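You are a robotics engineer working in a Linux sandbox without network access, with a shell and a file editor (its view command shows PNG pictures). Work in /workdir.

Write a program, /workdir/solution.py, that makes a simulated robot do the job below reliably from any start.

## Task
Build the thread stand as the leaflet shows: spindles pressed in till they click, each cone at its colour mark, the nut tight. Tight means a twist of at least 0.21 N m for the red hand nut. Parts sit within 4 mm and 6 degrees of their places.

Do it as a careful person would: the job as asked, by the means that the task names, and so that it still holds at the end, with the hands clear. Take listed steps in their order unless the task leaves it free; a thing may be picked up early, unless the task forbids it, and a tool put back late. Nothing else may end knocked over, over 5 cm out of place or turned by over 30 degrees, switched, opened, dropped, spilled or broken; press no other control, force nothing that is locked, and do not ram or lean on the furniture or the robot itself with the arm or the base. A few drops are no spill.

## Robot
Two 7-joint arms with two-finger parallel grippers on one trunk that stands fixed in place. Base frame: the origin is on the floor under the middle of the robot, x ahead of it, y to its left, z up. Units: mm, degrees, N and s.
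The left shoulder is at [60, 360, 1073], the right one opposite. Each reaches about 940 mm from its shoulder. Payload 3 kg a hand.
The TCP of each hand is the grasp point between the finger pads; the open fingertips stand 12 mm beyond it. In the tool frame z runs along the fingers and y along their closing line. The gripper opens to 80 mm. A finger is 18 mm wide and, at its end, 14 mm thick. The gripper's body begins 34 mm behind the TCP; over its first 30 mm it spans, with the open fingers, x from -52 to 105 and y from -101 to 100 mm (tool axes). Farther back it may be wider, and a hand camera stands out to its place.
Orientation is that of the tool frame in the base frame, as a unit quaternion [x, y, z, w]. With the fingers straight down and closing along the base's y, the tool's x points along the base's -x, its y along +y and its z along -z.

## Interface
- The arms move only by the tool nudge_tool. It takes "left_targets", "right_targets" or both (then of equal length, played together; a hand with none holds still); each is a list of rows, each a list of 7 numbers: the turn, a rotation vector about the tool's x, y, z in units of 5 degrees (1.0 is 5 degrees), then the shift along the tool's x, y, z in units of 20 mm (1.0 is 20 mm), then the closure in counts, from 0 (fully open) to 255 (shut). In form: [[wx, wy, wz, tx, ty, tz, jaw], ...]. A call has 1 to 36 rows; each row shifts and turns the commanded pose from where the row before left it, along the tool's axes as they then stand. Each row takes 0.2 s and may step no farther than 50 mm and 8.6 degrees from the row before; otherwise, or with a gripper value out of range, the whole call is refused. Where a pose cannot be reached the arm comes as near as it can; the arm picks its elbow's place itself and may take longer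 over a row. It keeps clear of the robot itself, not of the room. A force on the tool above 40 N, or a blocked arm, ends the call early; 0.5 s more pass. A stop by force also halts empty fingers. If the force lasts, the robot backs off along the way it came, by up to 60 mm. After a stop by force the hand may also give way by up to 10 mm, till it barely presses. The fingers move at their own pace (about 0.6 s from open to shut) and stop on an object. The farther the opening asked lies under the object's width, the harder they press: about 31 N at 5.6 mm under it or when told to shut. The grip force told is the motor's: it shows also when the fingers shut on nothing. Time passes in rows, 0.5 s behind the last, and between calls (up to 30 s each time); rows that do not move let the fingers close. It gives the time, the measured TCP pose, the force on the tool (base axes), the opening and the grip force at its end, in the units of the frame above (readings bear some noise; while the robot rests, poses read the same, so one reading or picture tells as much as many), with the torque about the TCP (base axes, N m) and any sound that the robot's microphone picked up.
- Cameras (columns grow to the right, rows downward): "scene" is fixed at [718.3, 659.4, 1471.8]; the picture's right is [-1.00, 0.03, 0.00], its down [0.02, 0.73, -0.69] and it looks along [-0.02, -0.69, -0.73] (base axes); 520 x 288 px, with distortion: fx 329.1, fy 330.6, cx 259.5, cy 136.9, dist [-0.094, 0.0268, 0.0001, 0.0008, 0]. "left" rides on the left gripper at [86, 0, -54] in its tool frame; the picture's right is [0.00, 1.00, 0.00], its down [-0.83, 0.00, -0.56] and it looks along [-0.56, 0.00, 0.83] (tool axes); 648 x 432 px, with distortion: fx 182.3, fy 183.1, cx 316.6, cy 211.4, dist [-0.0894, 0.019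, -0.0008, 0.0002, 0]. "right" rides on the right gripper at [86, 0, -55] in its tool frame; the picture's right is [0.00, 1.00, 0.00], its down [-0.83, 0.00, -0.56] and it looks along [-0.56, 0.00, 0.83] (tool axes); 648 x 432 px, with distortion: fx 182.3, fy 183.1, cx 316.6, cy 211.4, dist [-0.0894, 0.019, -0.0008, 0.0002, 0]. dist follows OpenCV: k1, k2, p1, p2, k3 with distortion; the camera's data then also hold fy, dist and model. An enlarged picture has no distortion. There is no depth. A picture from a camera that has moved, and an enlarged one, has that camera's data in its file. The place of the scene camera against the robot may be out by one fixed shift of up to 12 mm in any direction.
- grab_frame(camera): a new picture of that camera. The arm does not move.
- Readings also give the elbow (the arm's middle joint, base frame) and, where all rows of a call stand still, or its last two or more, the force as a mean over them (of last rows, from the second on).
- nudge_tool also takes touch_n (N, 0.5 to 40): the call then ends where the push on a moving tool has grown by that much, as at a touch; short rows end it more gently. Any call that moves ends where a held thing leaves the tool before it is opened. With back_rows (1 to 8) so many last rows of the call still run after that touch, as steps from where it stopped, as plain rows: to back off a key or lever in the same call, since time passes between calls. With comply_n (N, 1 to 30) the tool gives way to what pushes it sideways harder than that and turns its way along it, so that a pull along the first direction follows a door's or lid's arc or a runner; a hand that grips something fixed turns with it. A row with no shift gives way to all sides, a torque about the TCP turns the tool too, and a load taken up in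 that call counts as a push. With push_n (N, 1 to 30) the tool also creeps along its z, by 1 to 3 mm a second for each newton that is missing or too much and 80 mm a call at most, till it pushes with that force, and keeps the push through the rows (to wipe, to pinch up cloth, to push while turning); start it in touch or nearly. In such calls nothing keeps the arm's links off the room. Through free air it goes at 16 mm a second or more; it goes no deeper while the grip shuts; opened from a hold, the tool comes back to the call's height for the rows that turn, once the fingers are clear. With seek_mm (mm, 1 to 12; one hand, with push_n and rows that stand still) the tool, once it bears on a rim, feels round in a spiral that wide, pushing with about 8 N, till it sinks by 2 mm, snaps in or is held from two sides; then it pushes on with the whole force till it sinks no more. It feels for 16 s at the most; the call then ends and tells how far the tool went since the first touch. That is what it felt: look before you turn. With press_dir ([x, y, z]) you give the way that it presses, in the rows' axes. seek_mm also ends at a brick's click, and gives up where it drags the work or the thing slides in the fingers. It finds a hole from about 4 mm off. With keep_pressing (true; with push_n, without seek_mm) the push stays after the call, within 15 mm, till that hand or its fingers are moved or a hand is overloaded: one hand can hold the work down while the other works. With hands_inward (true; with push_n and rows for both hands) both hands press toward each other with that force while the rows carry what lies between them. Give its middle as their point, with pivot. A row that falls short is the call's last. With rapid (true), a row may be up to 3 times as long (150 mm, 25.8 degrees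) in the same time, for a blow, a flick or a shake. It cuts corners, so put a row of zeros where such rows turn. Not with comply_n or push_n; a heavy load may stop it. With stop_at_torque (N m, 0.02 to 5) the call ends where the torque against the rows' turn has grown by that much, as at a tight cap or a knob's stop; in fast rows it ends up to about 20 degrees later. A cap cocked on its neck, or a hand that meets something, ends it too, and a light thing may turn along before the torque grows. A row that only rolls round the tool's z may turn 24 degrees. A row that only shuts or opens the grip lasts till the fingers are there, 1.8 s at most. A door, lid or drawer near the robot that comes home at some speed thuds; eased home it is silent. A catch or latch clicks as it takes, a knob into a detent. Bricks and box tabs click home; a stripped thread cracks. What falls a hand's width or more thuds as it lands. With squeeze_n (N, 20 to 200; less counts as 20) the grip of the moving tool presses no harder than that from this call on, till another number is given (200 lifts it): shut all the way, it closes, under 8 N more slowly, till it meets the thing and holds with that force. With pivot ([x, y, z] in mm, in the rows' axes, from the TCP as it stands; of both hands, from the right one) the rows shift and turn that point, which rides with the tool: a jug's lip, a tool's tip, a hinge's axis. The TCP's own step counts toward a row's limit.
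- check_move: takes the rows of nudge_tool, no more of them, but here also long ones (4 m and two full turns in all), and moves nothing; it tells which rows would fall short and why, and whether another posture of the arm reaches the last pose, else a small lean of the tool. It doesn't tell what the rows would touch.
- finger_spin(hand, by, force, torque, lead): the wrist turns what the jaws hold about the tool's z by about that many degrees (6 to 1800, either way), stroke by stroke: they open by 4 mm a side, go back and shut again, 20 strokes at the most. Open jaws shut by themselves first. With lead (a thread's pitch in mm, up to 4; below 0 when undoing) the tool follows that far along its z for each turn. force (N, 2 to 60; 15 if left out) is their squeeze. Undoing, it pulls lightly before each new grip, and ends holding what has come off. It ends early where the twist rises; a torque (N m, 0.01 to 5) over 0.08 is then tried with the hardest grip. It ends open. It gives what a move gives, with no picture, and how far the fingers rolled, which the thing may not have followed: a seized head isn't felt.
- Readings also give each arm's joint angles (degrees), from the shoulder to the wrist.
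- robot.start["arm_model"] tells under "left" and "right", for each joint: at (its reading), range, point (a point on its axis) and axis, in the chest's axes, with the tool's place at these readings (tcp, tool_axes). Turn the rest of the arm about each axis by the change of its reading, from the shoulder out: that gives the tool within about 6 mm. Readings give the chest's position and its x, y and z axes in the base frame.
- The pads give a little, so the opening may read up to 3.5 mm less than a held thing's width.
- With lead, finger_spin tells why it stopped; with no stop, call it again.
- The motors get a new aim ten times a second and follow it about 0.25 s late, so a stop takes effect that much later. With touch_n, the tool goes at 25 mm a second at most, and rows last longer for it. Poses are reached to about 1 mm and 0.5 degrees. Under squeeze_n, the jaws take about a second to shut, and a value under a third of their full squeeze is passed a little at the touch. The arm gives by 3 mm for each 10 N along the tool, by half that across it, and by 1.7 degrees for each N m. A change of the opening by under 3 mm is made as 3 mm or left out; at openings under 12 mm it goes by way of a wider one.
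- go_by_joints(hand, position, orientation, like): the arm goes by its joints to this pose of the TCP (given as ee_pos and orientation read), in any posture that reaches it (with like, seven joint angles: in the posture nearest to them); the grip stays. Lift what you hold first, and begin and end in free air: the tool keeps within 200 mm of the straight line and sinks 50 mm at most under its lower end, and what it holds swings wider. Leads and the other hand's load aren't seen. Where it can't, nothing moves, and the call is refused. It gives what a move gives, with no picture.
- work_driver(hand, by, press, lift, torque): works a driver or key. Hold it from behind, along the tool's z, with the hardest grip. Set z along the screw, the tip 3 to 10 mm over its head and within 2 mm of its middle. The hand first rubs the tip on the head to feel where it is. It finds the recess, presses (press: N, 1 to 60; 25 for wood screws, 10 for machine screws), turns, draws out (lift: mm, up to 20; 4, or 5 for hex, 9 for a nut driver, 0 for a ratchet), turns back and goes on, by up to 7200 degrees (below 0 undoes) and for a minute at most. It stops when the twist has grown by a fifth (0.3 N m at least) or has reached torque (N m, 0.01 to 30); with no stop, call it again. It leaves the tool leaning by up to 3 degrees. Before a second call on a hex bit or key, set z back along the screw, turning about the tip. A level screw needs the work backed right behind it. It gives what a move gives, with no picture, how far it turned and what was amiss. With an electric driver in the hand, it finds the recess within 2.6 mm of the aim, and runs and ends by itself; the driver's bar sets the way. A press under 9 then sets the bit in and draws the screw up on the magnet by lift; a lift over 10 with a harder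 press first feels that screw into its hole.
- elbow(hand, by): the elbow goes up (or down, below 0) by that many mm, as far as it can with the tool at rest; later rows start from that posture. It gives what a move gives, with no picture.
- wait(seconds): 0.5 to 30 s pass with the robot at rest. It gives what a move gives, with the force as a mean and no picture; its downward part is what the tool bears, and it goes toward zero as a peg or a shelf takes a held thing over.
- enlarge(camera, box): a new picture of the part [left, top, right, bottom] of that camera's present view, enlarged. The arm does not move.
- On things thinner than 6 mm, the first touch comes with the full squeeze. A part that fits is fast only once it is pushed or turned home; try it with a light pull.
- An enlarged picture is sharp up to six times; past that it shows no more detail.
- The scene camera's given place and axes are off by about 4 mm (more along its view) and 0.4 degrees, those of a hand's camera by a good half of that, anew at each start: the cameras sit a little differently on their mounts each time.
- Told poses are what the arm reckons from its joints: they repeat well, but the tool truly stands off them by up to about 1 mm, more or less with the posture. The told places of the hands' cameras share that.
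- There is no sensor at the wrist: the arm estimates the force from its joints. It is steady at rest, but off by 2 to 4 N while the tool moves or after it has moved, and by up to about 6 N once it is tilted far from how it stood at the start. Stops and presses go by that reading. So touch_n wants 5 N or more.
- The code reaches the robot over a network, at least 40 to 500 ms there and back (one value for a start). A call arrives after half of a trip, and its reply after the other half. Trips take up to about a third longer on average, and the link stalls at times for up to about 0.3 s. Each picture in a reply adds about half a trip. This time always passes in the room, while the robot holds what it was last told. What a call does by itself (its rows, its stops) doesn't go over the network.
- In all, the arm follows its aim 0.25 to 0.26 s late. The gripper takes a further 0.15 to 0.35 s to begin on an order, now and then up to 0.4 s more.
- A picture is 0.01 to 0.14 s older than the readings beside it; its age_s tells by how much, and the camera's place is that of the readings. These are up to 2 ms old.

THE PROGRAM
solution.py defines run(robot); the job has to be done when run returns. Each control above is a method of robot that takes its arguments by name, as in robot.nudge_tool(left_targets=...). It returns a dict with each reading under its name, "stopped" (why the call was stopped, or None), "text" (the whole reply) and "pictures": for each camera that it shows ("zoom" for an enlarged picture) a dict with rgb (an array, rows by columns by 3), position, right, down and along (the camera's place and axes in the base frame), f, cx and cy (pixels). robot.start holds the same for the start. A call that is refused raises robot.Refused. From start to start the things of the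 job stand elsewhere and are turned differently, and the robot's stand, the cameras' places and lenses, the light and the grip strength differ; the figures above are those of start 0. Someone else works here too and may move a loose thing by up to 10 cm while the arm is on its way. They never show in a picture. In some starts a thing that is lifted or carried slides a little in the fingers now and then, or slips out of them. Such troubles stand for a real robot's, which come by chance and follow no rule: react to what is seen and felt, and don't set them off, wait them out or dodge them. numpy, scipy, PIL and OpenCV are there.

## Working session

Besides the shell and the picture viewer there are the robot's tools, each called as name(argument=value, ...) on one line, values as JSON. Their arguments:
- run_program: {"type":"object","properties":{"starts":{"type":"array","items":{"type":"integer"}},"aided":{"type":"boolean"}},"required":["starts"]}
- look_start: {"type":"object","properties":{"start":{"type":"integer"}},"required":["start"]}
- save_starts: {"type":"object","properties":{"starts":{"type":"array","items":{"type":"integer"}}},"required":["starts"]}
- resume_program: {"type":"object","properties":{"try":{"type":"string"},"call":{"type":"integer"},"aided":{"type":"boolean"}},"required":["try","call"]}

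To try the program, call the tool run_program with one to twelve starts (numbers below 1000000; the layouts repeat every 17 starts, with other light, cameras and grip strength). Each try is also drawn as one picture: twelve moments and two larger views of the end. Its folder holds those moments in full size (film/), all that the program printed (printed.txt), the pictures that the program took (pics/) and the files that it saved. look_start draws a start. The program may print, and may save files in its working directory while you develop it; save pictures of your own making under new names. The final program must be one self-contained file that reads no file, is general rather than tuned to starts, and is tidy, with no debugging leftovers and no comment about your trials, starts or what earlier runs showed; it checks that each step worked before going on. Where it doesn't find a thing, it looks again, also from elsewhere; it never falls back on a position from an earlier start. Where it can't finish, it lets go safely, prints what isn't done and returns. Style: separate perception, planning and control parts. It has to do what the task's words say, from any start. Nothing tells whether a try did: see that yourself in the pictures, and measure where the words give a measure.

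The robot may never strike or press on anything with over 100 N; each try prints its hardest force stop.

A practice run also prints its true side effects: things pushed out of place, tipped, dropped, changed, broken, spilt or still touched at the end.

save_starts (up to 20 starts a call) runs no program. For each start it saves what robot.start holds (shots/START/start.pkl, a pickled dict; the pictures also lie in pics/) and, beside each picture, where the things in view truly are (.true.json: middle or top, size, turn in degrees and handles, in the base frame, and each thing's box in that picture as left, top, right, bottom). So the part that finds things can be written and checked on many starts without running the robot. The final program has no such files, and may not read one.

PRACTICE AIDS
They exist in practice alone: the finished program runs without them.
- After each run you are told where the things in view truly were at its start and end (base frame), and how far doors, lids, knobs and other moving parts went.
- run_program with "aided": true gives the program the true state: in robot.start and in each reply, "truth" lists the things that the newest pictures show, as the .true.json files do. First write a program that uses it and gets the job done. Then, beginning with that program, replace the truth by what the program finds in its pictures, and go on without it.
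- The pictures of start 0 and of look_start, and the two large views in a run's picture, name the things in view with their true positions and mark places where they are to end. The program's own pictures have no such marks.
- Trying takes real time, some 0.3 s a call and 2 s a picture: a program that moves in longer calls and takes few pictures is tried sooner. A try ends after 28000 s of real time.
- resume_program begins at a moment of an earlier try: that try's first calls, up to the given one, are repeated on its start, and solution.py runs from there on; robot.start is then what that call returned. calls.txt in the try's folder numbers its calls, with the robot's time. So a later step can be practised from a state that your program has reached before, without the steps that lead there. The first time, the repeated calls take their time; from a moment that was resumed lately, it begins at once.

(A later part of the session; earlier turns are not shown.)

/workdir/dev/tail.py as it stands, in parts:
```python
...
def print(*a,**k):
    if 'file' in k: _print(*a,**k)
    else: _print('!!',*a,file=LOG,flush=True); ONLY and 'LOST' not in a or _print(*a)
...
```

run_program(starts=[112,113,114,115,116,117,118,119,120,121,122,123])

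```text
start 112: the program ran to its end; ended at 1394 s after 545 calls; force stops 0; side effects: none; picture: runs/056_start112/film.png
truly, at the start (base frame, mm): stand base middle [772.0, 19.0, 762.0], turned -90.0 degrees; black cone plate middle [622.0, -193.0, 745.0], turned -88.0 degrees; cone holder middle [648.0, 110.0, 757.0], turned -94.0 degrees; red thread cone middle [708.0, 324.0, 794.0], turned -99.0 degrees; black cone plate middle [619.0, -320.0, 745.0], turned -101.0 degrees; cone holder middle [641.0, 51.0, 757.0], turned -95.0 degrees; white thread cone middle [942.0, 197.0, 794.0], turned -115.0 degrees; black cone plate middle [759.0, -199.0, 745.0], turned -101.0 degrees; cone holder middle [661.0, -39.0, 757.0], turned -113.0 degrees; blue thread cone middle [801.0, 372.0, 794.0], turned -103.0 degrees; black cone plate middle [758.0, -345.0, 745.0], turned -116.0 degrees; cone holder middle [680.0, -122.0, 757.0], turned -93.0 degrees; yellow thread cone middle [695.0, 236.0, 794.0], turned -93.0 degrees; square mast middle [859.0, -214.0, 851.0], turned -91.0 degrees; thread guide bar middle [582.0, 26.0, 746.0], turned -88.0 degrees; spindle middle [858.0, -259.0, 795.0], turned -91.0 degrees
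truly, at the end (base frame, mm): stand base middle [772.0, 19.0, 762.0], turned -90.0 degrees; black cone plate middle [780.0, 143.0, 777.0], turned -65.0 degrees; red thread cone middle [781.0, 144.0, 836.0], turned -54.0 degrees; black cone plate middle [781.0, -34.0, 777.0], turned -75.0 degrees; white thread cone middle [782.0, 72.0, 836.0], turned -124.0 degrees; black cone plate middle [781.0, -105.0, 777.0], turned -22.0 degrees; blue thread cone middle [783.0, -33.0, 836.0], turned -133.0 degrees; black cone plate middle [780.0, 71.0, 777.0], turned -87.0 degrees; yellow thread cone middle [783.0, -105.0, 836.0], turned -118.0 degrees; square mast middle [780.0, 19.0, 862.0], turned -91.0 degrees; thread guide bar middle [780.0, 19.0, 952.0], turned -93.0 degrees; red hand nut middle [780.0, 19.0, 966.0], turned -166.0 degrees; pin block middle [858.0, -304.0, 752.0], turned -91.0 degrees
Trying again: the fingers did not close on the plate.
The thread stand is built.

start 113: the program ran to its end; ended at 1483 s after 596 calls; force stops 0; side effects: none; picture: runs/056_start113/film.png
truly, at the start (base frame, mm): stand base middle [802.0, 17.0, 762.0], turned -89.0 degrees; black cone plate middle [645.0, -199.0, 745.0], turned -74.0 degrees; cone holder middle [675.0, 122.0, 757.0], turned -84.0 degrees; red thread cone middle [646.0, 316.0, 794.0], turned -114.0 degrees; black cone plate middle [598.0, -295.0, 745.0], turned -93.0 degrees; cone holder middle [688.0, 59.0, 757.0], turned -111.0 degrees; white thread cone middle [799.0, 250.0, 794.0], turned -86.0 degrees; black cone plate middle [748.0, -214.0, 745.0], turned -92.0 degrees; cone holder middle [705.0, -35.0, 757.0], turned -104.0 degrees; blue thread cone middle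 [750.0, 364.0, 794.0], turned -86.0 degrees; black cone plate middle [721.0, -341.0, 745.0], turned -87.0 degrees; cone holder middle [691.0, -100.0, 757.0], turned -91.0 degrees; yellow thread cone middle [693.0, 192.0, 794.0], turned -83.0 degrees; square mast middle [831.0, -198.0, 851.0], turned -75.0 degrees; thread guide bar middle [587.0, -5.0, 746.0], turned -98.0 degrees; spindle middle [842.0, -241.0, 795.0], turned -75.0 degrees
truly, at the end (base frame, mm): stand base middle [802.0, 17.0, 762.0], turned -89.0 degrees; black cone plate middle [809.0, 141.0, 777.0], turned -44.0 degrees; red thread cone middle [809.0, 142.0, 836.0], turned -69.0 degrees; black cone plate middle [812.0, -107.0, 777.0], turned -35.0 degrees; white thread cone middle [809.0, 70.0, 836.0], turned -95.0 degrees; black cone plate middle [810.0, 69.0, 777.0], turned -61.0 degrees; blue thread cone middle [810.0, -34.0, 836.0], turned -111.0 degrees; black cone plate middle [811.0, -35.0, 777.0], turned -57.0 degrees; yellow thread cone middle [813.0, -106.0, 836.0], turned -151.0 degrees; square mast middle [810.0, 17.0, 862.0], turned -89.0 degrees; thread guide bar middle [810.0, 17.0, 952.0], turned -89.0 degrees; red hand nut middle [810.0, 17.0, 966.0], turned -134.0 degrees; pin block middle [853.0, -285.0, 752.0], turned -75.0 degrees
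Trying again: the spindle slipped out of the fingers.
Trying again: the yellow cone slipped out of the fingers.
The thread stand is built.

start 114: the program ran to its end; ended at 1207 s after 510 calls; force stops 0; side effects: none; picture: runs/056_start114/film.png
truly, at the start (base frame, mm): stand base middle [777.0, 8.0, 762.0], turned -93.0 degrees; black cone plate middle [562.0, -176.0, 745.0], turned -93.0 degrees; cone holder middle [662.0, 145.0, 757.0], turned -88.0 degrees; red thread cone middle [646.0, 344.0, 794.0], turned -73.0 degrees; black cone plate middle [583.0, -281.0, 745.0], turned -71.0 degrees; cone holder middle [662.0, 77.0, 757.0], turned -106.0 degrees; white thread cone middle [805.0, 225.0, 794.0], turned -81.0 degrees; black cone plate middle [642.0, -177.0, 745.0], turned -88.0 degrees; cone holder middle [638.0, -36.0, 757.0], turned -71.0 degrees; blue thread cone middle [807.0, 319.0, 794.0], turned -93.0 degrees; black cone plate middle [720.0, -335.0, 745.0], turned -76.0 degrees; cone holder middle [742.0, -192.0, 757.0], turned -74.0 degrees; yellow thread cone middle [689.0, 258.0, 794.0], turned -90.0 degrees; square mast middle [851.0, -211.0, 851.0], turned -95.0 degrees; thread guide bar middle [556.0, 35.0, 746.0], turned -90.0 degrees; spindle middle [847.0, -256.0, 795.0], turned -95.0 degrees
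truly, at the end (base frame, mm): stand base middle [777.0, 8.0, 762.0], turned -93.0 degrees; black cone plate middle [792.0, 132.0, 777.0], turned -69.0 degrees; red thread cone middle [792.0, 132.0, 836.0], turned -36.0 degrees; black cone plate middle [780.0, -116.0, 777.0], turned -9.0 degrees; white thread cone middle [790.0, 59.0, 836.0], turned -94.0 degrees; black cone plate middle [783.0, -45.0, 777.0], turned -46.0 degrees; blue thread cone middle [784.0, -44.0, 836.0], turned -114.0 degrees; black cone plate middle [788.0, 60.0, 777.0], turned -49.0 degrees; yellow thread cone middle [781.0, -117.0, 836.0], turned -112.0 degrees; square mast middle [785.0, 7.0, 862.0], turned -92.0 degrees; thread guide bar middle [785.0, 7.0, 952.0], turned -95.0 degrees; red hand nut middle [785.0, 7.0, 966.0], turned -177.0 degrees; pin block middle [843.0, -301.0, 752.0], turned -95.0 degrees
The thread stand is built.

start 115: the program ran to its end; ended at 1155 s after 524 calls; force stops 0; side effects: none; picture: runs/056_start115/film.png
truly, at the start (base frame, mm): stand base middle [785.0, 22.0, 762.0], turned -83.0 degrees; black cone plate middle [597.0, -220.0, 745.0], turned -69.0 degrees; cone holder middle [665.0, 99.0, 757.0], turned -120.0 degrees; red thread cone middle [624.0, 354.0, 794.0], turned -78.0 degrees; black cone plate middle [608.0, -333.0, 745.0], turned -98.0 degrees; cone holder middle [657.0, 21.0, 757.0], turned -86.0 degrees; white thread cone middle [837.0, 231.0, 794.0], turned -87.0 degrees; black cone plate middle [702.0, -195.0, 745.0], turned -84.0 degrees; cone holder middle [650.0, -32.0, 757.0], turned -88.0 degrees; blue thread cone middle [830.0, 329.0, 794.0], turned -79.0 degrees; black cone plate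 middle [703.0, -319.0, 745.0], turned -65.0 degrees; cone holder middle [636.0, -121.0, 757.0], turned -109.0 degrees; yellow thread cone middle [725.0, 246.0, 794.0], turned -69.0 degrees; square mast middle [827.0, -224.0, 851.0], turned -78.0 degrees; thread guide bar middle [571.0, -28.0, 746.0], turned -84.0 degrees; spindle middle [836.0, -268.0, 795.0], turned -78.0 degrees
truly, at the end (base frame, mm): stand base middle [785.0, 22.0, 762.0], turned -83.0 degrees; black cone plate middle [809.0, -101.0, 777.0], turned 12.0 degrees; red thread cone middle [778.0, 143.0, 836.0], turned -31.0 degrees; black cone plate middle [800.0, -29.0, 777.0], turned -111.0 degrees; white thread cone middle [789.0, 74.0, 836.0], turned -105.0 degrees; black cone plate middle [778.0, 145.0, 777.0], turned -77.0 degrees; blue thread cone middle [800.0, -28.0, 836.0], turned -112.0 degrees; black cone plate middle [787.0, 74.0, 777.0], turned -34.0 degrees; yellow thread cone middle [810.0, -100.0, 836.0], turned -131.0 degrees; square mast middle [793.0, 22.0, 862.0], turned -82.0 degrees; thread guide bar middle [793.0, 23.0, 952.0], turned -83.0 degrees; red hand nut middle [793.0, 22.0, 966.0], turned -158.0 degrees; pin block middle [845.0, -312.0, 752.0], turned -78.0 degrees
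The thread stand is built.

start 116: the program ran to its end; ended at 1201 s after 530 calls; force stops 0; side effects: none; picture: runs/056_start116/film.png
truly, at the start (base frame, mm): stand base middle [793.0, 6.0, 762.0], turned -102.0 degrees; black cone plate middle [650.0, -215.0, 745.0], turned -82.0 degrees; cone holder middle [622.0, 119.0, 757.0], turned -107.0 degrees; red thread cone middle [581.0, 308.0, 794.0], turned -101.0 degrees; black cone plate middle [634.0, -303.0, 745.0], turned -99.0 degrees; cone holder middle [632.0, 52.0, 757.0], turned -82.0 degrees; white thread cone middle [791.0, 246.0, 794.0], turned -113.0 degrees; black cone plate middle [730.0, -210.0, 745.0], turned -90.0 degrees; cone holder middle [672.0, -34.0, 757.0], turned -85.0 degrees; blue thread cone middle [701.0, 354.0, 794.0], turned -90.0 degrees; black cone plate middle [731.0, -339.0, 745.0], turned -86.0 degrees; cone holder middle [660.0, -90.0, 757.0], turned -72.0 degrees; yellow thread cone middle [705.0, 223.0, 794.0], turned -78.0 degrees; square mast middle [893.0, -218.0, 851.0], turned -112.0 degrees; thread guide bar middle [565.0, -35.0, 746.0], turned -92.0 degrees; spindle middle [876.0, -260.0, 795.0], turned -112.0 degrees
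truly, at the end (base frame, mm): stand base middle [793.0, 6.0, 762.0], turned -102.0 degrees; black cone plate middle [826.0, 125.0, 777.0], turned -56.0 degrees; red thread cone middle [825.0, 124.0, 836.0], turned -68.0 degrees; black cone plate middle [791.0, -47.0, 777.0], turned -78.0 degrees; white thread cone middle [813.0, 54.0, 836.0], turned -125.0 degrees; black cone plate middle [812.0, 55.0, 777.0], turned -77.0 degrees; blue thread cone middle [792.0, -48.0, 836.0], turned -112.0 degrees; black cone plate middle [776.0, -117.0, 777.0], turned -18.0 degrees; yellow thread cone middle [778.0, -118.0, 836.0], turned -99.0 degrees; square mast middle [801.0, 4.0, 862.0], turned -101.0 degrees; thread guide bar middle [801.0, 4.0, 952.0], turned -104.0 degrees; red hand nut middle [801.0, 4.0, 966.0], turned -166.0 degrees; pin block middle [859.0, -301.0, 752.0], turned -112.0 degrees
Trying again: the fingers did not close on the holder.
The thread stand is built.

start 117: the program ran to its end; ended at 1150 s after 508 calls; force stops 0; side effects: none; picture: runs/056_start117/film.png
truly, at the start (base frame, mm): stand base middle [761.0, 22.0, 762.0], turned -92.0 degrees; black cone plate middle [577.0, -202.0, 745.0], turned -106.0 degrees; cone holder middle [661.0, 128.0, 757.0], turned -100.0 degrees; red thread cone middle [617.0, 332.0, 794.0], turned -68.0 degrees; black cone plate middle [633.0, -306.0, 745.0], turned -115.0 degrees; cone holder middle [662.0, 54.0, 757.0], turned -91.0 degrees; white thread cone middle [796.0, 241.0, 794.0], turned -89.0 degrees; black cone plate middle [698.0, -217.0, 745.0], turned -111.0 degrees; cone holder middle [664.0, -50.0, 757.0], turned -112.0 degrees; blue thread cone middle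 [781.0, 327.0, 794.0], turned -125.0 degrees; black cone plate middle [738.0, -315.0, 745.0], turned -90.0 degrees; cone holder middle [650.0, -123.0, 757.0], turned -71.0 degrees; yellow thread cone middle [698.0, 227.0, 794.0], turned -88.0 degrees; square mast middle [850.0, -242.0, 851.0], turned -100.0 degrees; thread guide bar middle [562.0, 65.0, 746.0], turned -96.0 degrees; spindle middle [842.0, -286.0, 795.0], turned -100.0 degrees
truly, at the end (base frame, mm): stand base middle [761.0, 22.0, 762.0], turned -92.0 degrees; black cone plate middle [774.0, 146.0, 777.0], turned -79.0 degrees; red thread cone middle [775.0, 147.0, 836.0], turned -31.0 degrees; black cone plate middle [772.0, 74.0, 777.0], turned -87.0 degrees; white thread cone middle [773.0, 74.0, 836.0], turned -101.0 degrees; black cone plate middle [765.0, -102.0, 777.0], turned -49.0 degrees; blue thread cone middle [769.0, -30.0, 836.0], turned -162.0 degrees; yellow thread cone middle [767.0, -102.0, 836.0], turned -110.0 degrees; square mast middle [769.0, 22.0, 862.0], turned -94.0 degrees; thread guide bar middle [769.0, 22.0, 952.0], turned -94.0 degrees; red hand nut middle [769.0, 22.0, 966.0], turned 173.0 degrees; pin block middle [834.0, -331.0, 752.0], turned -100.0 degrees
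The thread stand is built.

start 118: the program ran to its end; ended at 1383 s after 609 calls; force stops 0; side effects: none; picture: runs/056_start118/film.png
truly, at the start (base frame, mm): stand base middle [760.0, 21.0, 762.0], turned -92.0 degrees; black cone plate middle [641.0, -209.0, 745.0], turned -80.0 degrees; cone holder middle [602.0, -2.0, 757.0], turned -74.0 degrees; red thread cone middle [686.0, 323.0, 794.0], turned -97.0 degrees; black cone plate middle [575.0, -311.0, 745.0], turned -107.0 degrees; cone holder middle [642.0, 92.0, 757.0], turned -92.0 degrees; white thread cone middle [794.0, 256.0, 794.0], turned -97.0 degrees; black cone plate middle [736.0, -201.0, 745.0], turned -90.0 degrees; cone holder middle [657.0, -16.0, 757.0], turned -87.0 degrees; blue thread cone middle [816.0, 363.0, 794.0], turned -101.0 degrees; black cone plate middle [728.0, -300.0, 745.0], turned -82.0 degrees; cone holder middle [618.0, -93.0, 757.0], turned -66.0 degrees; yellow thread cone middle [721.0, 237.0, 794.0], turned -92.0 degrees; square mast middle [842.0, -226.0, 851.0], turned -84.0 degrees; thread guide bar middle [551.0, -28.0, 746.0], turned -90.0 degrees; spindle middle [847.0, -270.0, 795.0], turned -84.0 degrees
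truly, at the end (base frame, mm): stand base middle [760.0, 21.0, 762.0], turned -92.0 degrees; black cone plate middle [774.0, 144.0, 777.0], turned -57.0 degrees; red thread cone middle [774.0, 142.0, 836.0], turned -60.0 degrees; black cone plate middle [767.0, -31.0, 777.0], turned -84.0 degrees; white thread cone middle [770.0, 70.0, 836.0], turned -109.0 degrees; black cone plate middle [764.0, -104.0, 777.0], turned -102.0 degrees; blue thread cone middle [766.0, -30.0, 836.0], turned -138.0 degrees; black cone plate middle [770.0, 73.0, 777.0], turned -55.0 degrees; yellow thread cone middle [765.0, -105.0, 836.0], turned -114.0 degrees; square mast middle [768.0, 20.0, 862.0], turned -94.0 degrees; thread guide bar middle [768.0, 21.0, 952.0], turned -95.0 degrees; red hand nut middle [768.0, 20.0, 966.0], turned -125.0 degrees; pin block middle [852.0, -315.0, 752.0], turned -84.0 degrees
Trying again: the cone does not go in.
The thread stand is built.

start 119: the program ran to its end; ended at 1176 s after 535 calls; force stops 0; side effects: none; picture: runs/056_start119/film.png
truly, at the start (base frame, mm): stand base middle [803.0, 14.0, 762.0], turned -90.0 degrees; black cone plate middle [626.0, -218.0, 745.0], turned -85.0 degrees; cone holder middle [660.0, 133.0, 757.0], turned -86.0 degrees; red thread cone middle [603.0, 300.0, 794.0], turned -64.0 degrees; black cone plate middle [636.0, -297.0, 745.0], turned -88.0 degrees; cone holder middle [709.0, 57.0, 757.0], turned -94.0 degrees; white thread cone middle [816.0, 243.0, 794.0], turned -86.0 degrees; black cone plate middle [732.0, -222.0, 745.0], turned -82.0 degrees; cone holder middle [663.0, -50.0, 757.0], turned -113.0 degrees; blue thread cone middle [832.0, 333.0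, 794.0], turned -119.0 degrees; black cone plate middle [720.0, -304.0, 745.0], turned -96.0 degrees; cone holder middle [681.0, -119.0, 757.0], turned -111.0 degrees; yellow thread cone middle [684.0, 206.0, 794.0], turned -89.0 degrees; square mast middle [839.0, -236.0, 851.0], turned -98.0 degrees; thread guide bar middle [599.0, -5.0, 746.0], turned -97.0 degrees; spindle middle [833.0, -281.0, 795.0], turned -98.0 degrees
truly, at the end (base frame, mm): stand base middle [803.0, 14.0, 762.0], turned -90.0 degrees; black cone plate middle [811.0, 138.0, 777.0], turned -55.0 degrees; red thread cone middle [811.0, 139.0, 836.0], turned -19.0 degrees; black cone plate middle [812.0, -110.0, 777.0], turned -73.0 degrees; white thread cone middle [812.0, 68.0, 836.0], turned -96.0 degrees; black cone plate middle [810.0, 66.0, 777.0], turned -44.0 degrees; blue thread cone middle [813.0, -37.0, 836.0], turned -148.0 degrees; black cone plate middle [812.0, -38.0, 777.0], turned -71.0 degrees; yellow thread cone middle [811.0, -109.0, 836.0], turned -122.0 degrees; square mast middle [811.0, 14.0, 862.0], turned -89.0 degrees; thread guide bar middle [811.0, 14.0, 952.0], turned -92.0 degrees; red hand nut middle [811.0, 14.0, 966.0], turned -134.0 degrees; pin block middle [827.0, -326.0, 752.0], turned -98.0 degrees
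Trying again: the yellow cone slipped out of the fingers.
The thread stand is built.

start 120: the program ran to its end; ended at 1323 s after 538 calls; force stops 0; side effects: none; picture: runs/056_start120/film.png
truly, at the start (base frame, mm): stand base middle [789.0, 7.0, 762.0], turned -91.0 degrees; black cone plate middle [577.0, -177.0, 745.0], turned -99.0 degrees; cone holder middle [609.0, 102.0, 757.0], turned -84.0 degrees; red thread cone middle [610.0, 306.0, 794.0], turned -113.0 degrees; black cone plate middle [623.0, -347.0, 745.0], turned -117.0 degrees; cone holder middle [682.0, 74.0, 757.0], turned -81.0 degrees; white thread cone middle [798.0, 247.0, 794.0], turned -89.0 degrees; black cone plate middle [659.0, -213.0, 745.0], turned -104.0 degrees; cone holder middle [694.0, -6.0, 757.0], turned -82.0 degrees; blue thread cone middle [767.0, 369.0, 794.0], turned -121.0 degrees; black cone plate middle [716.0, -306.0, 745.0], turned -121.0 degrees; cone holder middle [621.0, -65.0, 757.0], turned -95.0 degrees; yellow thread cone middle [699.0, 272.0, 794.0], turned -74.0 degrees; square mast middle [826.0, -203.0, 851.0], turned -79.0 degrees; thread guide bar middle [557.0, 11.0, 746.0], turned -87.0 degrees; spindle middle [835.0, -247.0, 795.0], turned -79.0 degrees
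truly, at the end (base frame, mm): stand base middle [789.0, 7.0, 762.0], turned -91.0 degrees; black cone plate middle [801.0, 130.0, 777.0], turned -70.0 degrees; red thread cone middle [802.0, 131.0, 836.0], turned -70.0 degrees; black cone plate middle [795.0, -118.0, 777.0], turned -49.0 degrees; white thread cone middle [801.0, 59.0, 836.0], turned -101.0 degrees; black cone plate middle [799.0, 59.0, 777.0], turned -66.0 degrees; blue thread cone middle [798.0, -46.0, 836.0], turned -148.0 degrees; black cone plate middle [797.0, -45.0, 777.0], turned -98.0 degrees; yellow thread cone middle [796.0, -117.0, 836.0], turned -131.0 degrees; square mast middle [797.0, 7.0, 862.0], turned -90.0 degrees; thread guide bar middle [797.0, 7.0, 952.0], turned -94.0 degrees; red hand nut middle [797.0, 7.0, 966.0], turned -147.0 degrees; pin block middle [843.0, -291.0, 752.0], turned -79.0 degrees
The thread stand is built.

start 121: the program ran to its end; ended at 1098 s after 522 calls; force stops 0; side effects: none; picture: runs/056_start121/film.png
truly, at the start (base frame, mm): stand base middle [777.0, 11.0, 762.0], turned -84.0 degrees; black cone plate middle [576.0, -209.0, 745.0], turned -101.0 degrees; cone holder middle [666.0, 103.0, 757.0], turned -100.0 degrees; red thread cone middle [603.0, 319.0, 794.0], turned -85.0 degrees; black cone plate middle [617.0, -327.0, 745.0], turned -99.0 degrees; cone holder middle [635.0, 45.0, 757.0], turned -87.0 degrees; white thread cone middle [791.0, 232.0, 794.0], turned -103.0 degrees; black cone plate middle [732.0, -203.0, 745.0], turned -94.0 degrees; cone holder middle [652.0, -40.0, 757.0], turned -65.0 degrees; blue thread cone middle [716.0, 315.0, 794.0], turned -104.0 degrees; black cone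 plate middle [750.0, -298.0, 745.0], turned -72.0 degrees; cone holder middle [638.0, -103.0, 757.0], turned -80.0 degrees; yellow thread cone middle [694.0, 225.0, 794.0], turned -92.0 degrees; square mast middle [875.0, -238.0, 851.0], turned -99.0 degrees; thread guide bar middle [574.0, 8.0, 746.0], turned -95.0 degrees; spindle middle [868.0, -283.0, 795.0], turned -99.0 degrees
truly, at the end (base frame, mm): stand base middle [777.0, 11.0, 762.0], turned -84.0 degrees; black cone plate middle [772.0, 135.0, 777.0], turned -80.0 degrees; red thread cone middle [773.0, 136.0, 836.0], turned -33.0 degrees; black cone plate middle [792.0, -40.0, 777.0], turned -112.0 degrees; white thread cone middle [780.0, 65.0, 836.0], turned -116.0 degrees; black cone plate middle [799.0, -111.0, 777.0], turned -102.0 degrees; blue thread cone middle [793.0, -39.0, 836.0], turned -133.0 degrees; black cone plate middle [780.0, 64.0, 777.0], turned -40.0 degrees; yellow thread cone middle [799.0, -111.0, 836.0], turned -115.0 degrees; square mast middle [785.0, 12.0, 862.0], turned -83.0 degrees; thread guide bar middle [785.0, 12.0, 952.0], turned -85.0 degrees; red hand nut middle [785.0, 12.0, 966.0], turned 165.0 degrees; pin block middle [861.0, -327.0, 752.0], turned -99.0 degrees
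The thread stand is built.

start 122: the program ran to its end; ended at 1246 s after 543 calls; force stops 0; side effects: none; picture: runs/056_start122/film.png
truly, at the start (base frame, mm): stand base middle [822.0, -3.0, 762.0], turned -96.0 degrees; black cone plate middle [579.0, -196.0, 745.0], turned -99.0 degrees; cone holder middle [711.0, 118.0, 757.0], turned -76.0 degrees; red thread cone middle [732.0, 315.0, 794.0], turned -83.0 degrees; black cone plate middle [645.0, -307.0, 745.0], turned -101.0 degrees; cone holder middle [676.0, 25.0, 757.0], turned -72.0 degrees; white thread cone middle [881.0, 246.0, 794.0], turned -69.0 degrees; black cone plate middle [750.0, -220.0, 745.0], turned -86.0 degrees; cone holder middle [681.0, -33.0, 757.0], turned -97.0 degrees; blue thread cone middle [881.0, 342.0, 794.0], turned -67.0 degrees; black cone plate middle [727.0, -315.0, 745.0], turned -94.0 degrees; cone holder middle [713.0, -130.0, 757.0], turned -91.0 degrees; yellow thread cone middle [779.0, 224.0, 794.0], turned -114.0 degrees; square mast middle [834.0, -248.0, 851.0], turned -91.0 degrees; thread guide bar middle [608.0, 19.0, 746.0], turned -84.0 degrees; spindle middle [833.0, -293.0, 795.0], turned -91.0 degrees
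truly, at the end (base frame, mm): stand base middle [822.0, -3.0, 762.0], turned -96.0 degrees; black cone plate middle [843.0, 120.0, 777.0], turned -75.0 degrees; red thread cone middle [843.0, 121.0, 836.0], turned -44.0 degrees; black cone plate middle [826.0, -55.0, 777.0], turned -80.0 degrees; white thread cone middle [837.0, 48.0, 836.0], turned -80.0 degrees; black cone plate middle [836.0, 48.0, 777.0], turned -28.0 degrees; blue thread cone middle [827.0, -55.0, 836.0], turned -98.0 degrees; black cone plate middle [819.0, -127.0, 777.0], turned -29.0 degrees; yellow thread cone middle [820.0, -128.0, 836.0], turned -134.0 degrees; square mast middle [830.0, -3.0, 862.0], turned -95.0 degrees; thread guide bar middle [830.0, -3.0, 952.0], turned -98.0 degrees; red hand nut middle [830.0, -3.0, 966.0], turned -129.0 degrees; pin block middle [832.0, -338.0, 752.0], turned -91.0 degrees
The thread stand is built.

start 123: the program ran to its end; ended at 1167 s after 553 calls; force stops 0; side effects: none; picture: runs/056_start123/film.png
truly, at the start (base frame, mm): stand base middle [816.0, 12.0, 762.0], turned -101.0 degrees; black cone plate middle [647.0, -214.0, 745.0], turned -83.0 degrees; cone holder middle [653.0, 155.0, 757.0], turned -119.0 degrees; red thread cone middle [615.0, 288.0, 794.0], turned -127.0 degrees; black cone plate middle [561.0, -273.0, 745.0], turned -100.0 degrees; cone holder middle [652.0, 91.0, 757.0], turned -92.0 degrees; white thread cone middle [896.0, 255.0, 794.0], turned -89.0 degrees; black cone plate middle [729.0, -223.0, 745.0], turned -97.0 degrees; cone holder middle [636.0, -4.0, 757.0], turned -63.0 degrees; blue thread cone middle [807.0, 349.0, 794.0], turned -96.0 degrees; black cone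 plate middle [725.0, -339.0, 745.0], turned -73.0 degrees; cone holder middle [623.0, -97.0, 757.0], turned -110.0 degrees; yellow thread cone middle [732.0, 264.0, 794.0], turned -70.0 degrees; square mast middle [811.0, -208.0, 851.0], turned -74.0 degrees; thread guide bar middle [563.0, -70.0, 746.0], turned -89.0 degrees; spindle middle [824.0, -252.0, 795.0], turned -74.0 degrees
truly, at the end (base frame, mm): stand base middle [816.0, 12.0, 762.0], turned -101.0 degrees; black cone plate middle [848.0, 133.0, 777.0], turned -54.0 degrees; red thread cone middle [849.0, 134.0, 836.0], turned -88.0 degrees; black cone plate middle [834.0, 62.0, 777.0], turned -61.0 degrees; white thread cone middle [836.0, 62.0, 836.0], turned -105.0 degrees; black cone plate middle [802.0, -111.0, 777.0], turned -118.0 degrees; blue thread cone middle [816.0, -41.0, 836.0], turned -126.0 degrees; black cone plate middle [814.0, -41.0, 777.0], turned -58.0 degrees; cone holder middle [848.0, 133.0, 799.0], turned -83.0 degrees; yellow thread cone middle [803.0, -111.0, 836.0], turned -131.0 degrees; square mast middle [824.0, 11.0, 862.0], turned -12.0 degrees; thread guide bar middle [824.0, 11.0, 952.0], turned -104.0 degrees; red hand nut middle [824.0, 11.0, 966.0], turned -171.0 degrees; pin block middle [836.0, -295.0, 752.0], turned -74.0 degrees
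The thread stand is built.
```

```bash
cd /workdir; cat > tmp/q23.py <<'E'
import numpy as np
R={112:((772,19,-90),[(781,144),(782,72),(783,-33),(783,-105)],(780,19,-91),(780,19,-93)),
113:((802,17,-89),[(809,142),(809,70),(810,-34),(813,-106)],(810,17,-89),(810,17,-89)),
114:((777,8,-93),[(792,132),(790,59),(784,-44),(781,-117)],(785,7,-92),(785,7,-95)),
115:((785,22,-83),[(778,143),(789,74),(800,-28),(810,-100)],(793,22,-82),(793,23,-83)),
116:((793,6,-102),[(825,124),(813,54),(792,-48),(778,-118)],(801,4,-101),(801,4,-104)),
117:((761,22,-92),[(775,147),(773,74),(769,-30),(767,-102)],(769,22,-94),(769,22,-94)),
118:((760,21,-92),[(774,142),(770,70),(766,-30),(765,-105)],(768,20,-94),(768,21,-95)),
119:((803,14,-90),[(811,139),(812,68),(813,-37),(811,-109)],(811,14,-89),(811,14,-92)),
120:((789,7,-91),[(802,131),(801,59),(798,-46),(796,-117)],(797,7,-90),(797,7,-94)),
121:((777,11,-84),[(773,136),(780,65),(793,-39),(799,-111)],(785,12,-83),(785,12,-85)),
122:((822,-3,-96),[(843,121),(837,48),(827,-55),(820,-128)],(830,-3,-95),(830,-3,-98)),
123:((816,12,-101),[(849,134),(836,62),(816,-41),(803,-111)],(824,11,-12),(824,11,-104))}
for s,(b,c,m,bar) in R.items():
    a=np.radians(b[2]+90); T=np.array([[np.cos(a),-np.sin(a)],[np.sin(a),np.cos(a)]]); P=lambda y: np.array(b[:2])+T@(8,y)
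    print(s,'cones',[round(float(np.linalg.norm(P(y)-p)),1) for y,p in zip((124,52,-52,-124),c)],'mast',round(float(np.linalg.norm(P(0)-m[:2])),1),(m[2]-b[2]+45)%90-45,'bar',round(float(np.linalg.norm(P(0)-bar[:2])),1),bar[2]-b[2])
E
python3 tmp/q23.py; md5sum solution.py; ls runs/056_start117/film | tail -4
```

```text
112 cones [1.4, 2.2, 3.0, 3.0] mast 0.0 -1 bar 0.0 -3
113 cones [1.5, 0.9, 1.2, 1.2] mast 0.1 0 bar 0.1 0
114 cones [0.8, 2.3, 1.8, 2.6] mast 0.6 1 bar 0.6 -2
115 cones [3.1, 2.5, 1.0, 2.0] mast 1.0 1 bar 0.1 0
116 cones [2.3, 1.8, 2.5, 3.1] mast 0.4 1 bar 0.4 -2
117 cones [2.2, 2.2, 1.8, 2.3] mast 0.3 -2 bar 0.3 -2
118 cones [3.1, 2.7, 1.3, 2.2] mast 0.7 -2 bar 0.3 -3
119 cones [1.0, 2.2, 2.2, 1.0] mast 0.0 1 bar 0.0 -2
120 cones [2.8, 3.1, 2.1, 1.2] mast 0.1 1 bar 0.1 -3
121 cones [1.3, 1.5, 2.8, 1.2] mast 0.2 1 bar 0.2 -1
122 cones [1.5, 1.6, 2.5, 3.1] mast 0.8 1 bar 0.8 -2
123 cones [2.3, 2.3, 2.1, 2.8] mast 0.5 -1 bar 0.5 -3
64760b065cf9e407b4dc8d88affc55d5  solution.py
08_733s.png
09_872s.png
10_1026s.png
11_1150s.png
```

View /workdir/runs/056_start117/film.png

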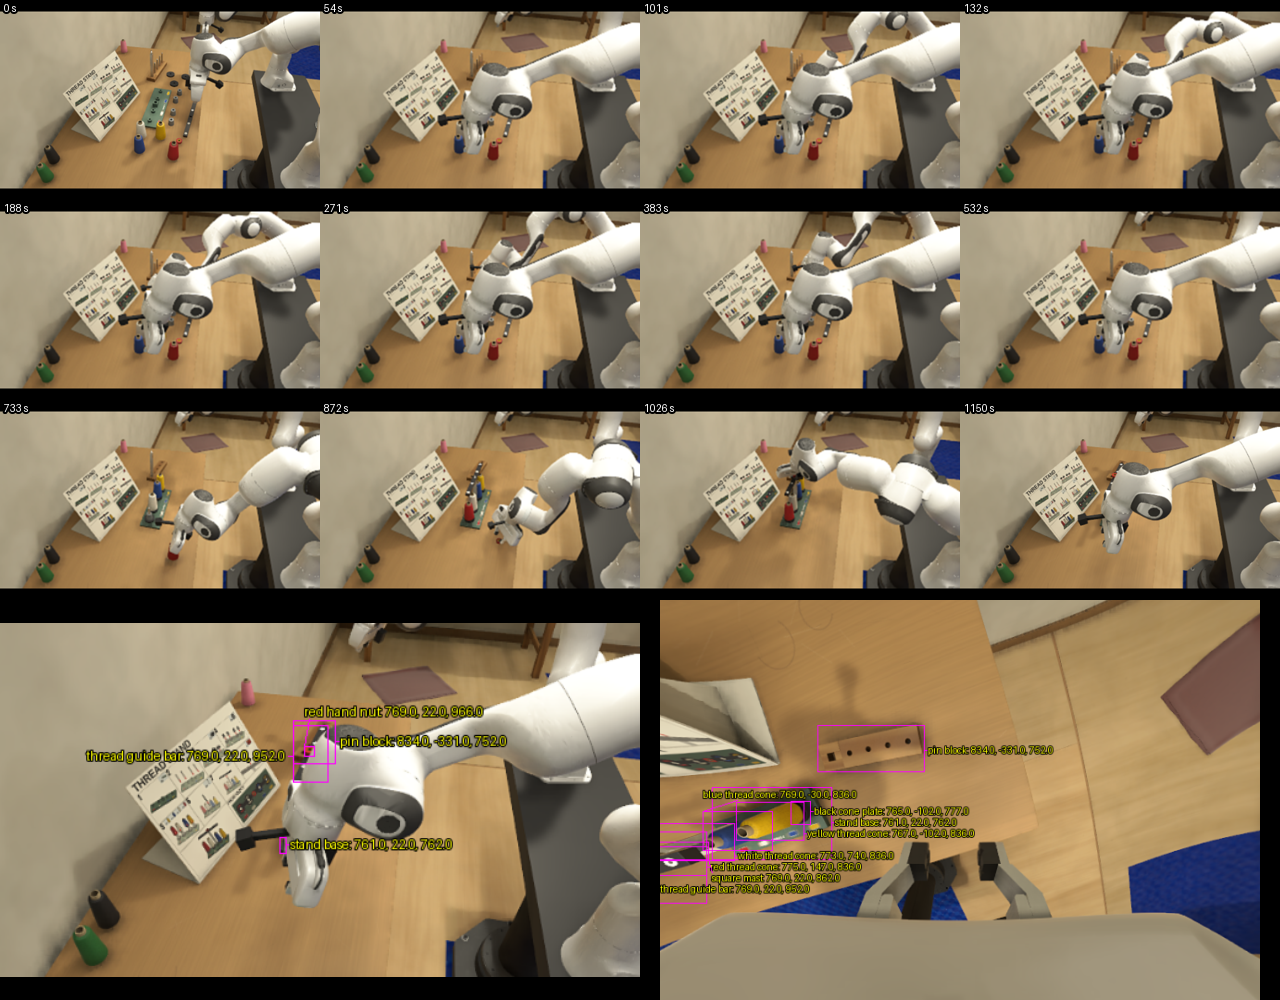

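View /workdir/runs/056_start118/film.png

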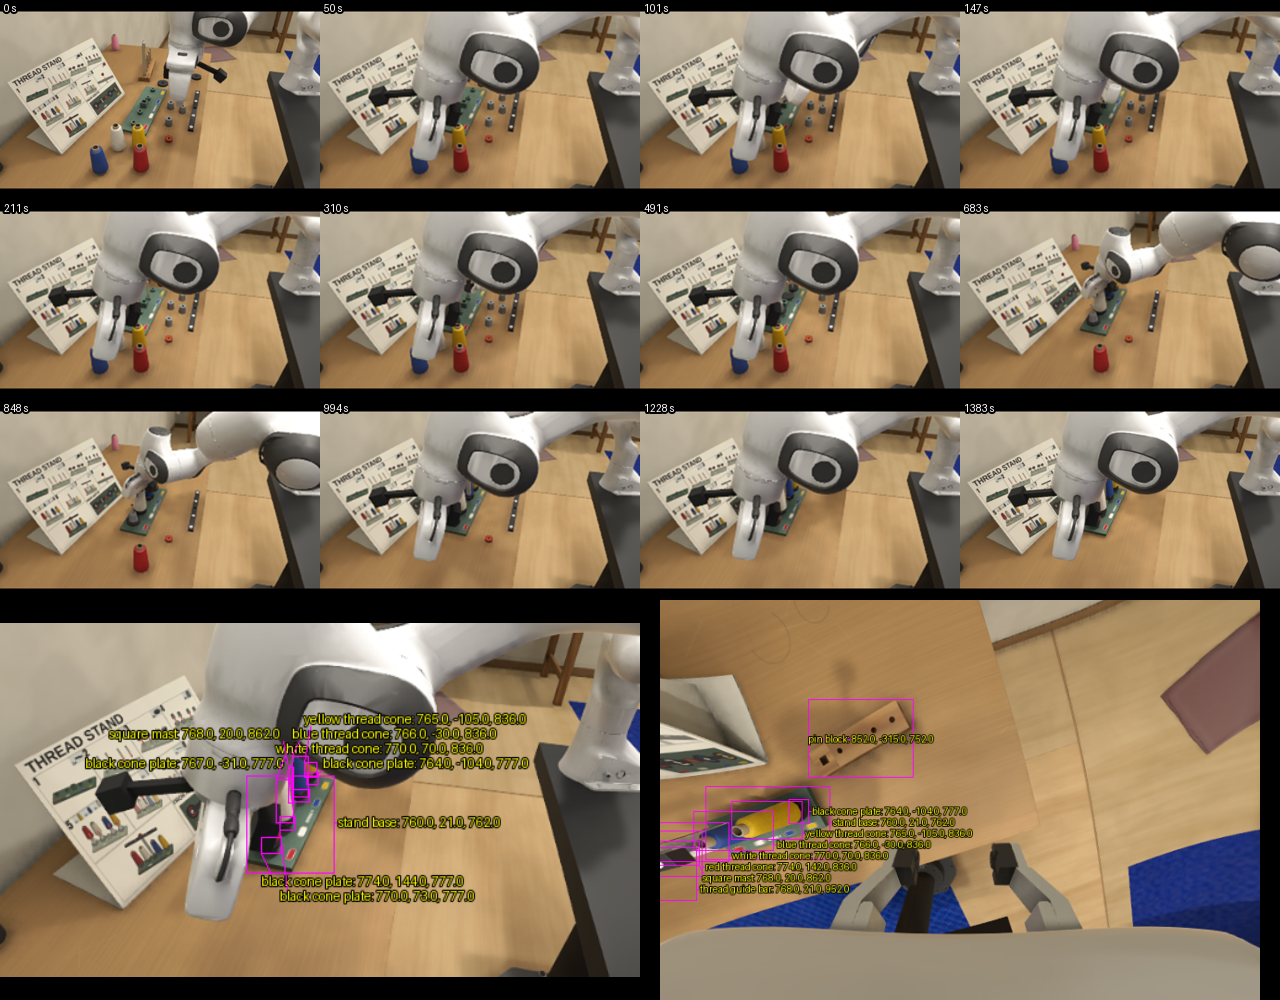

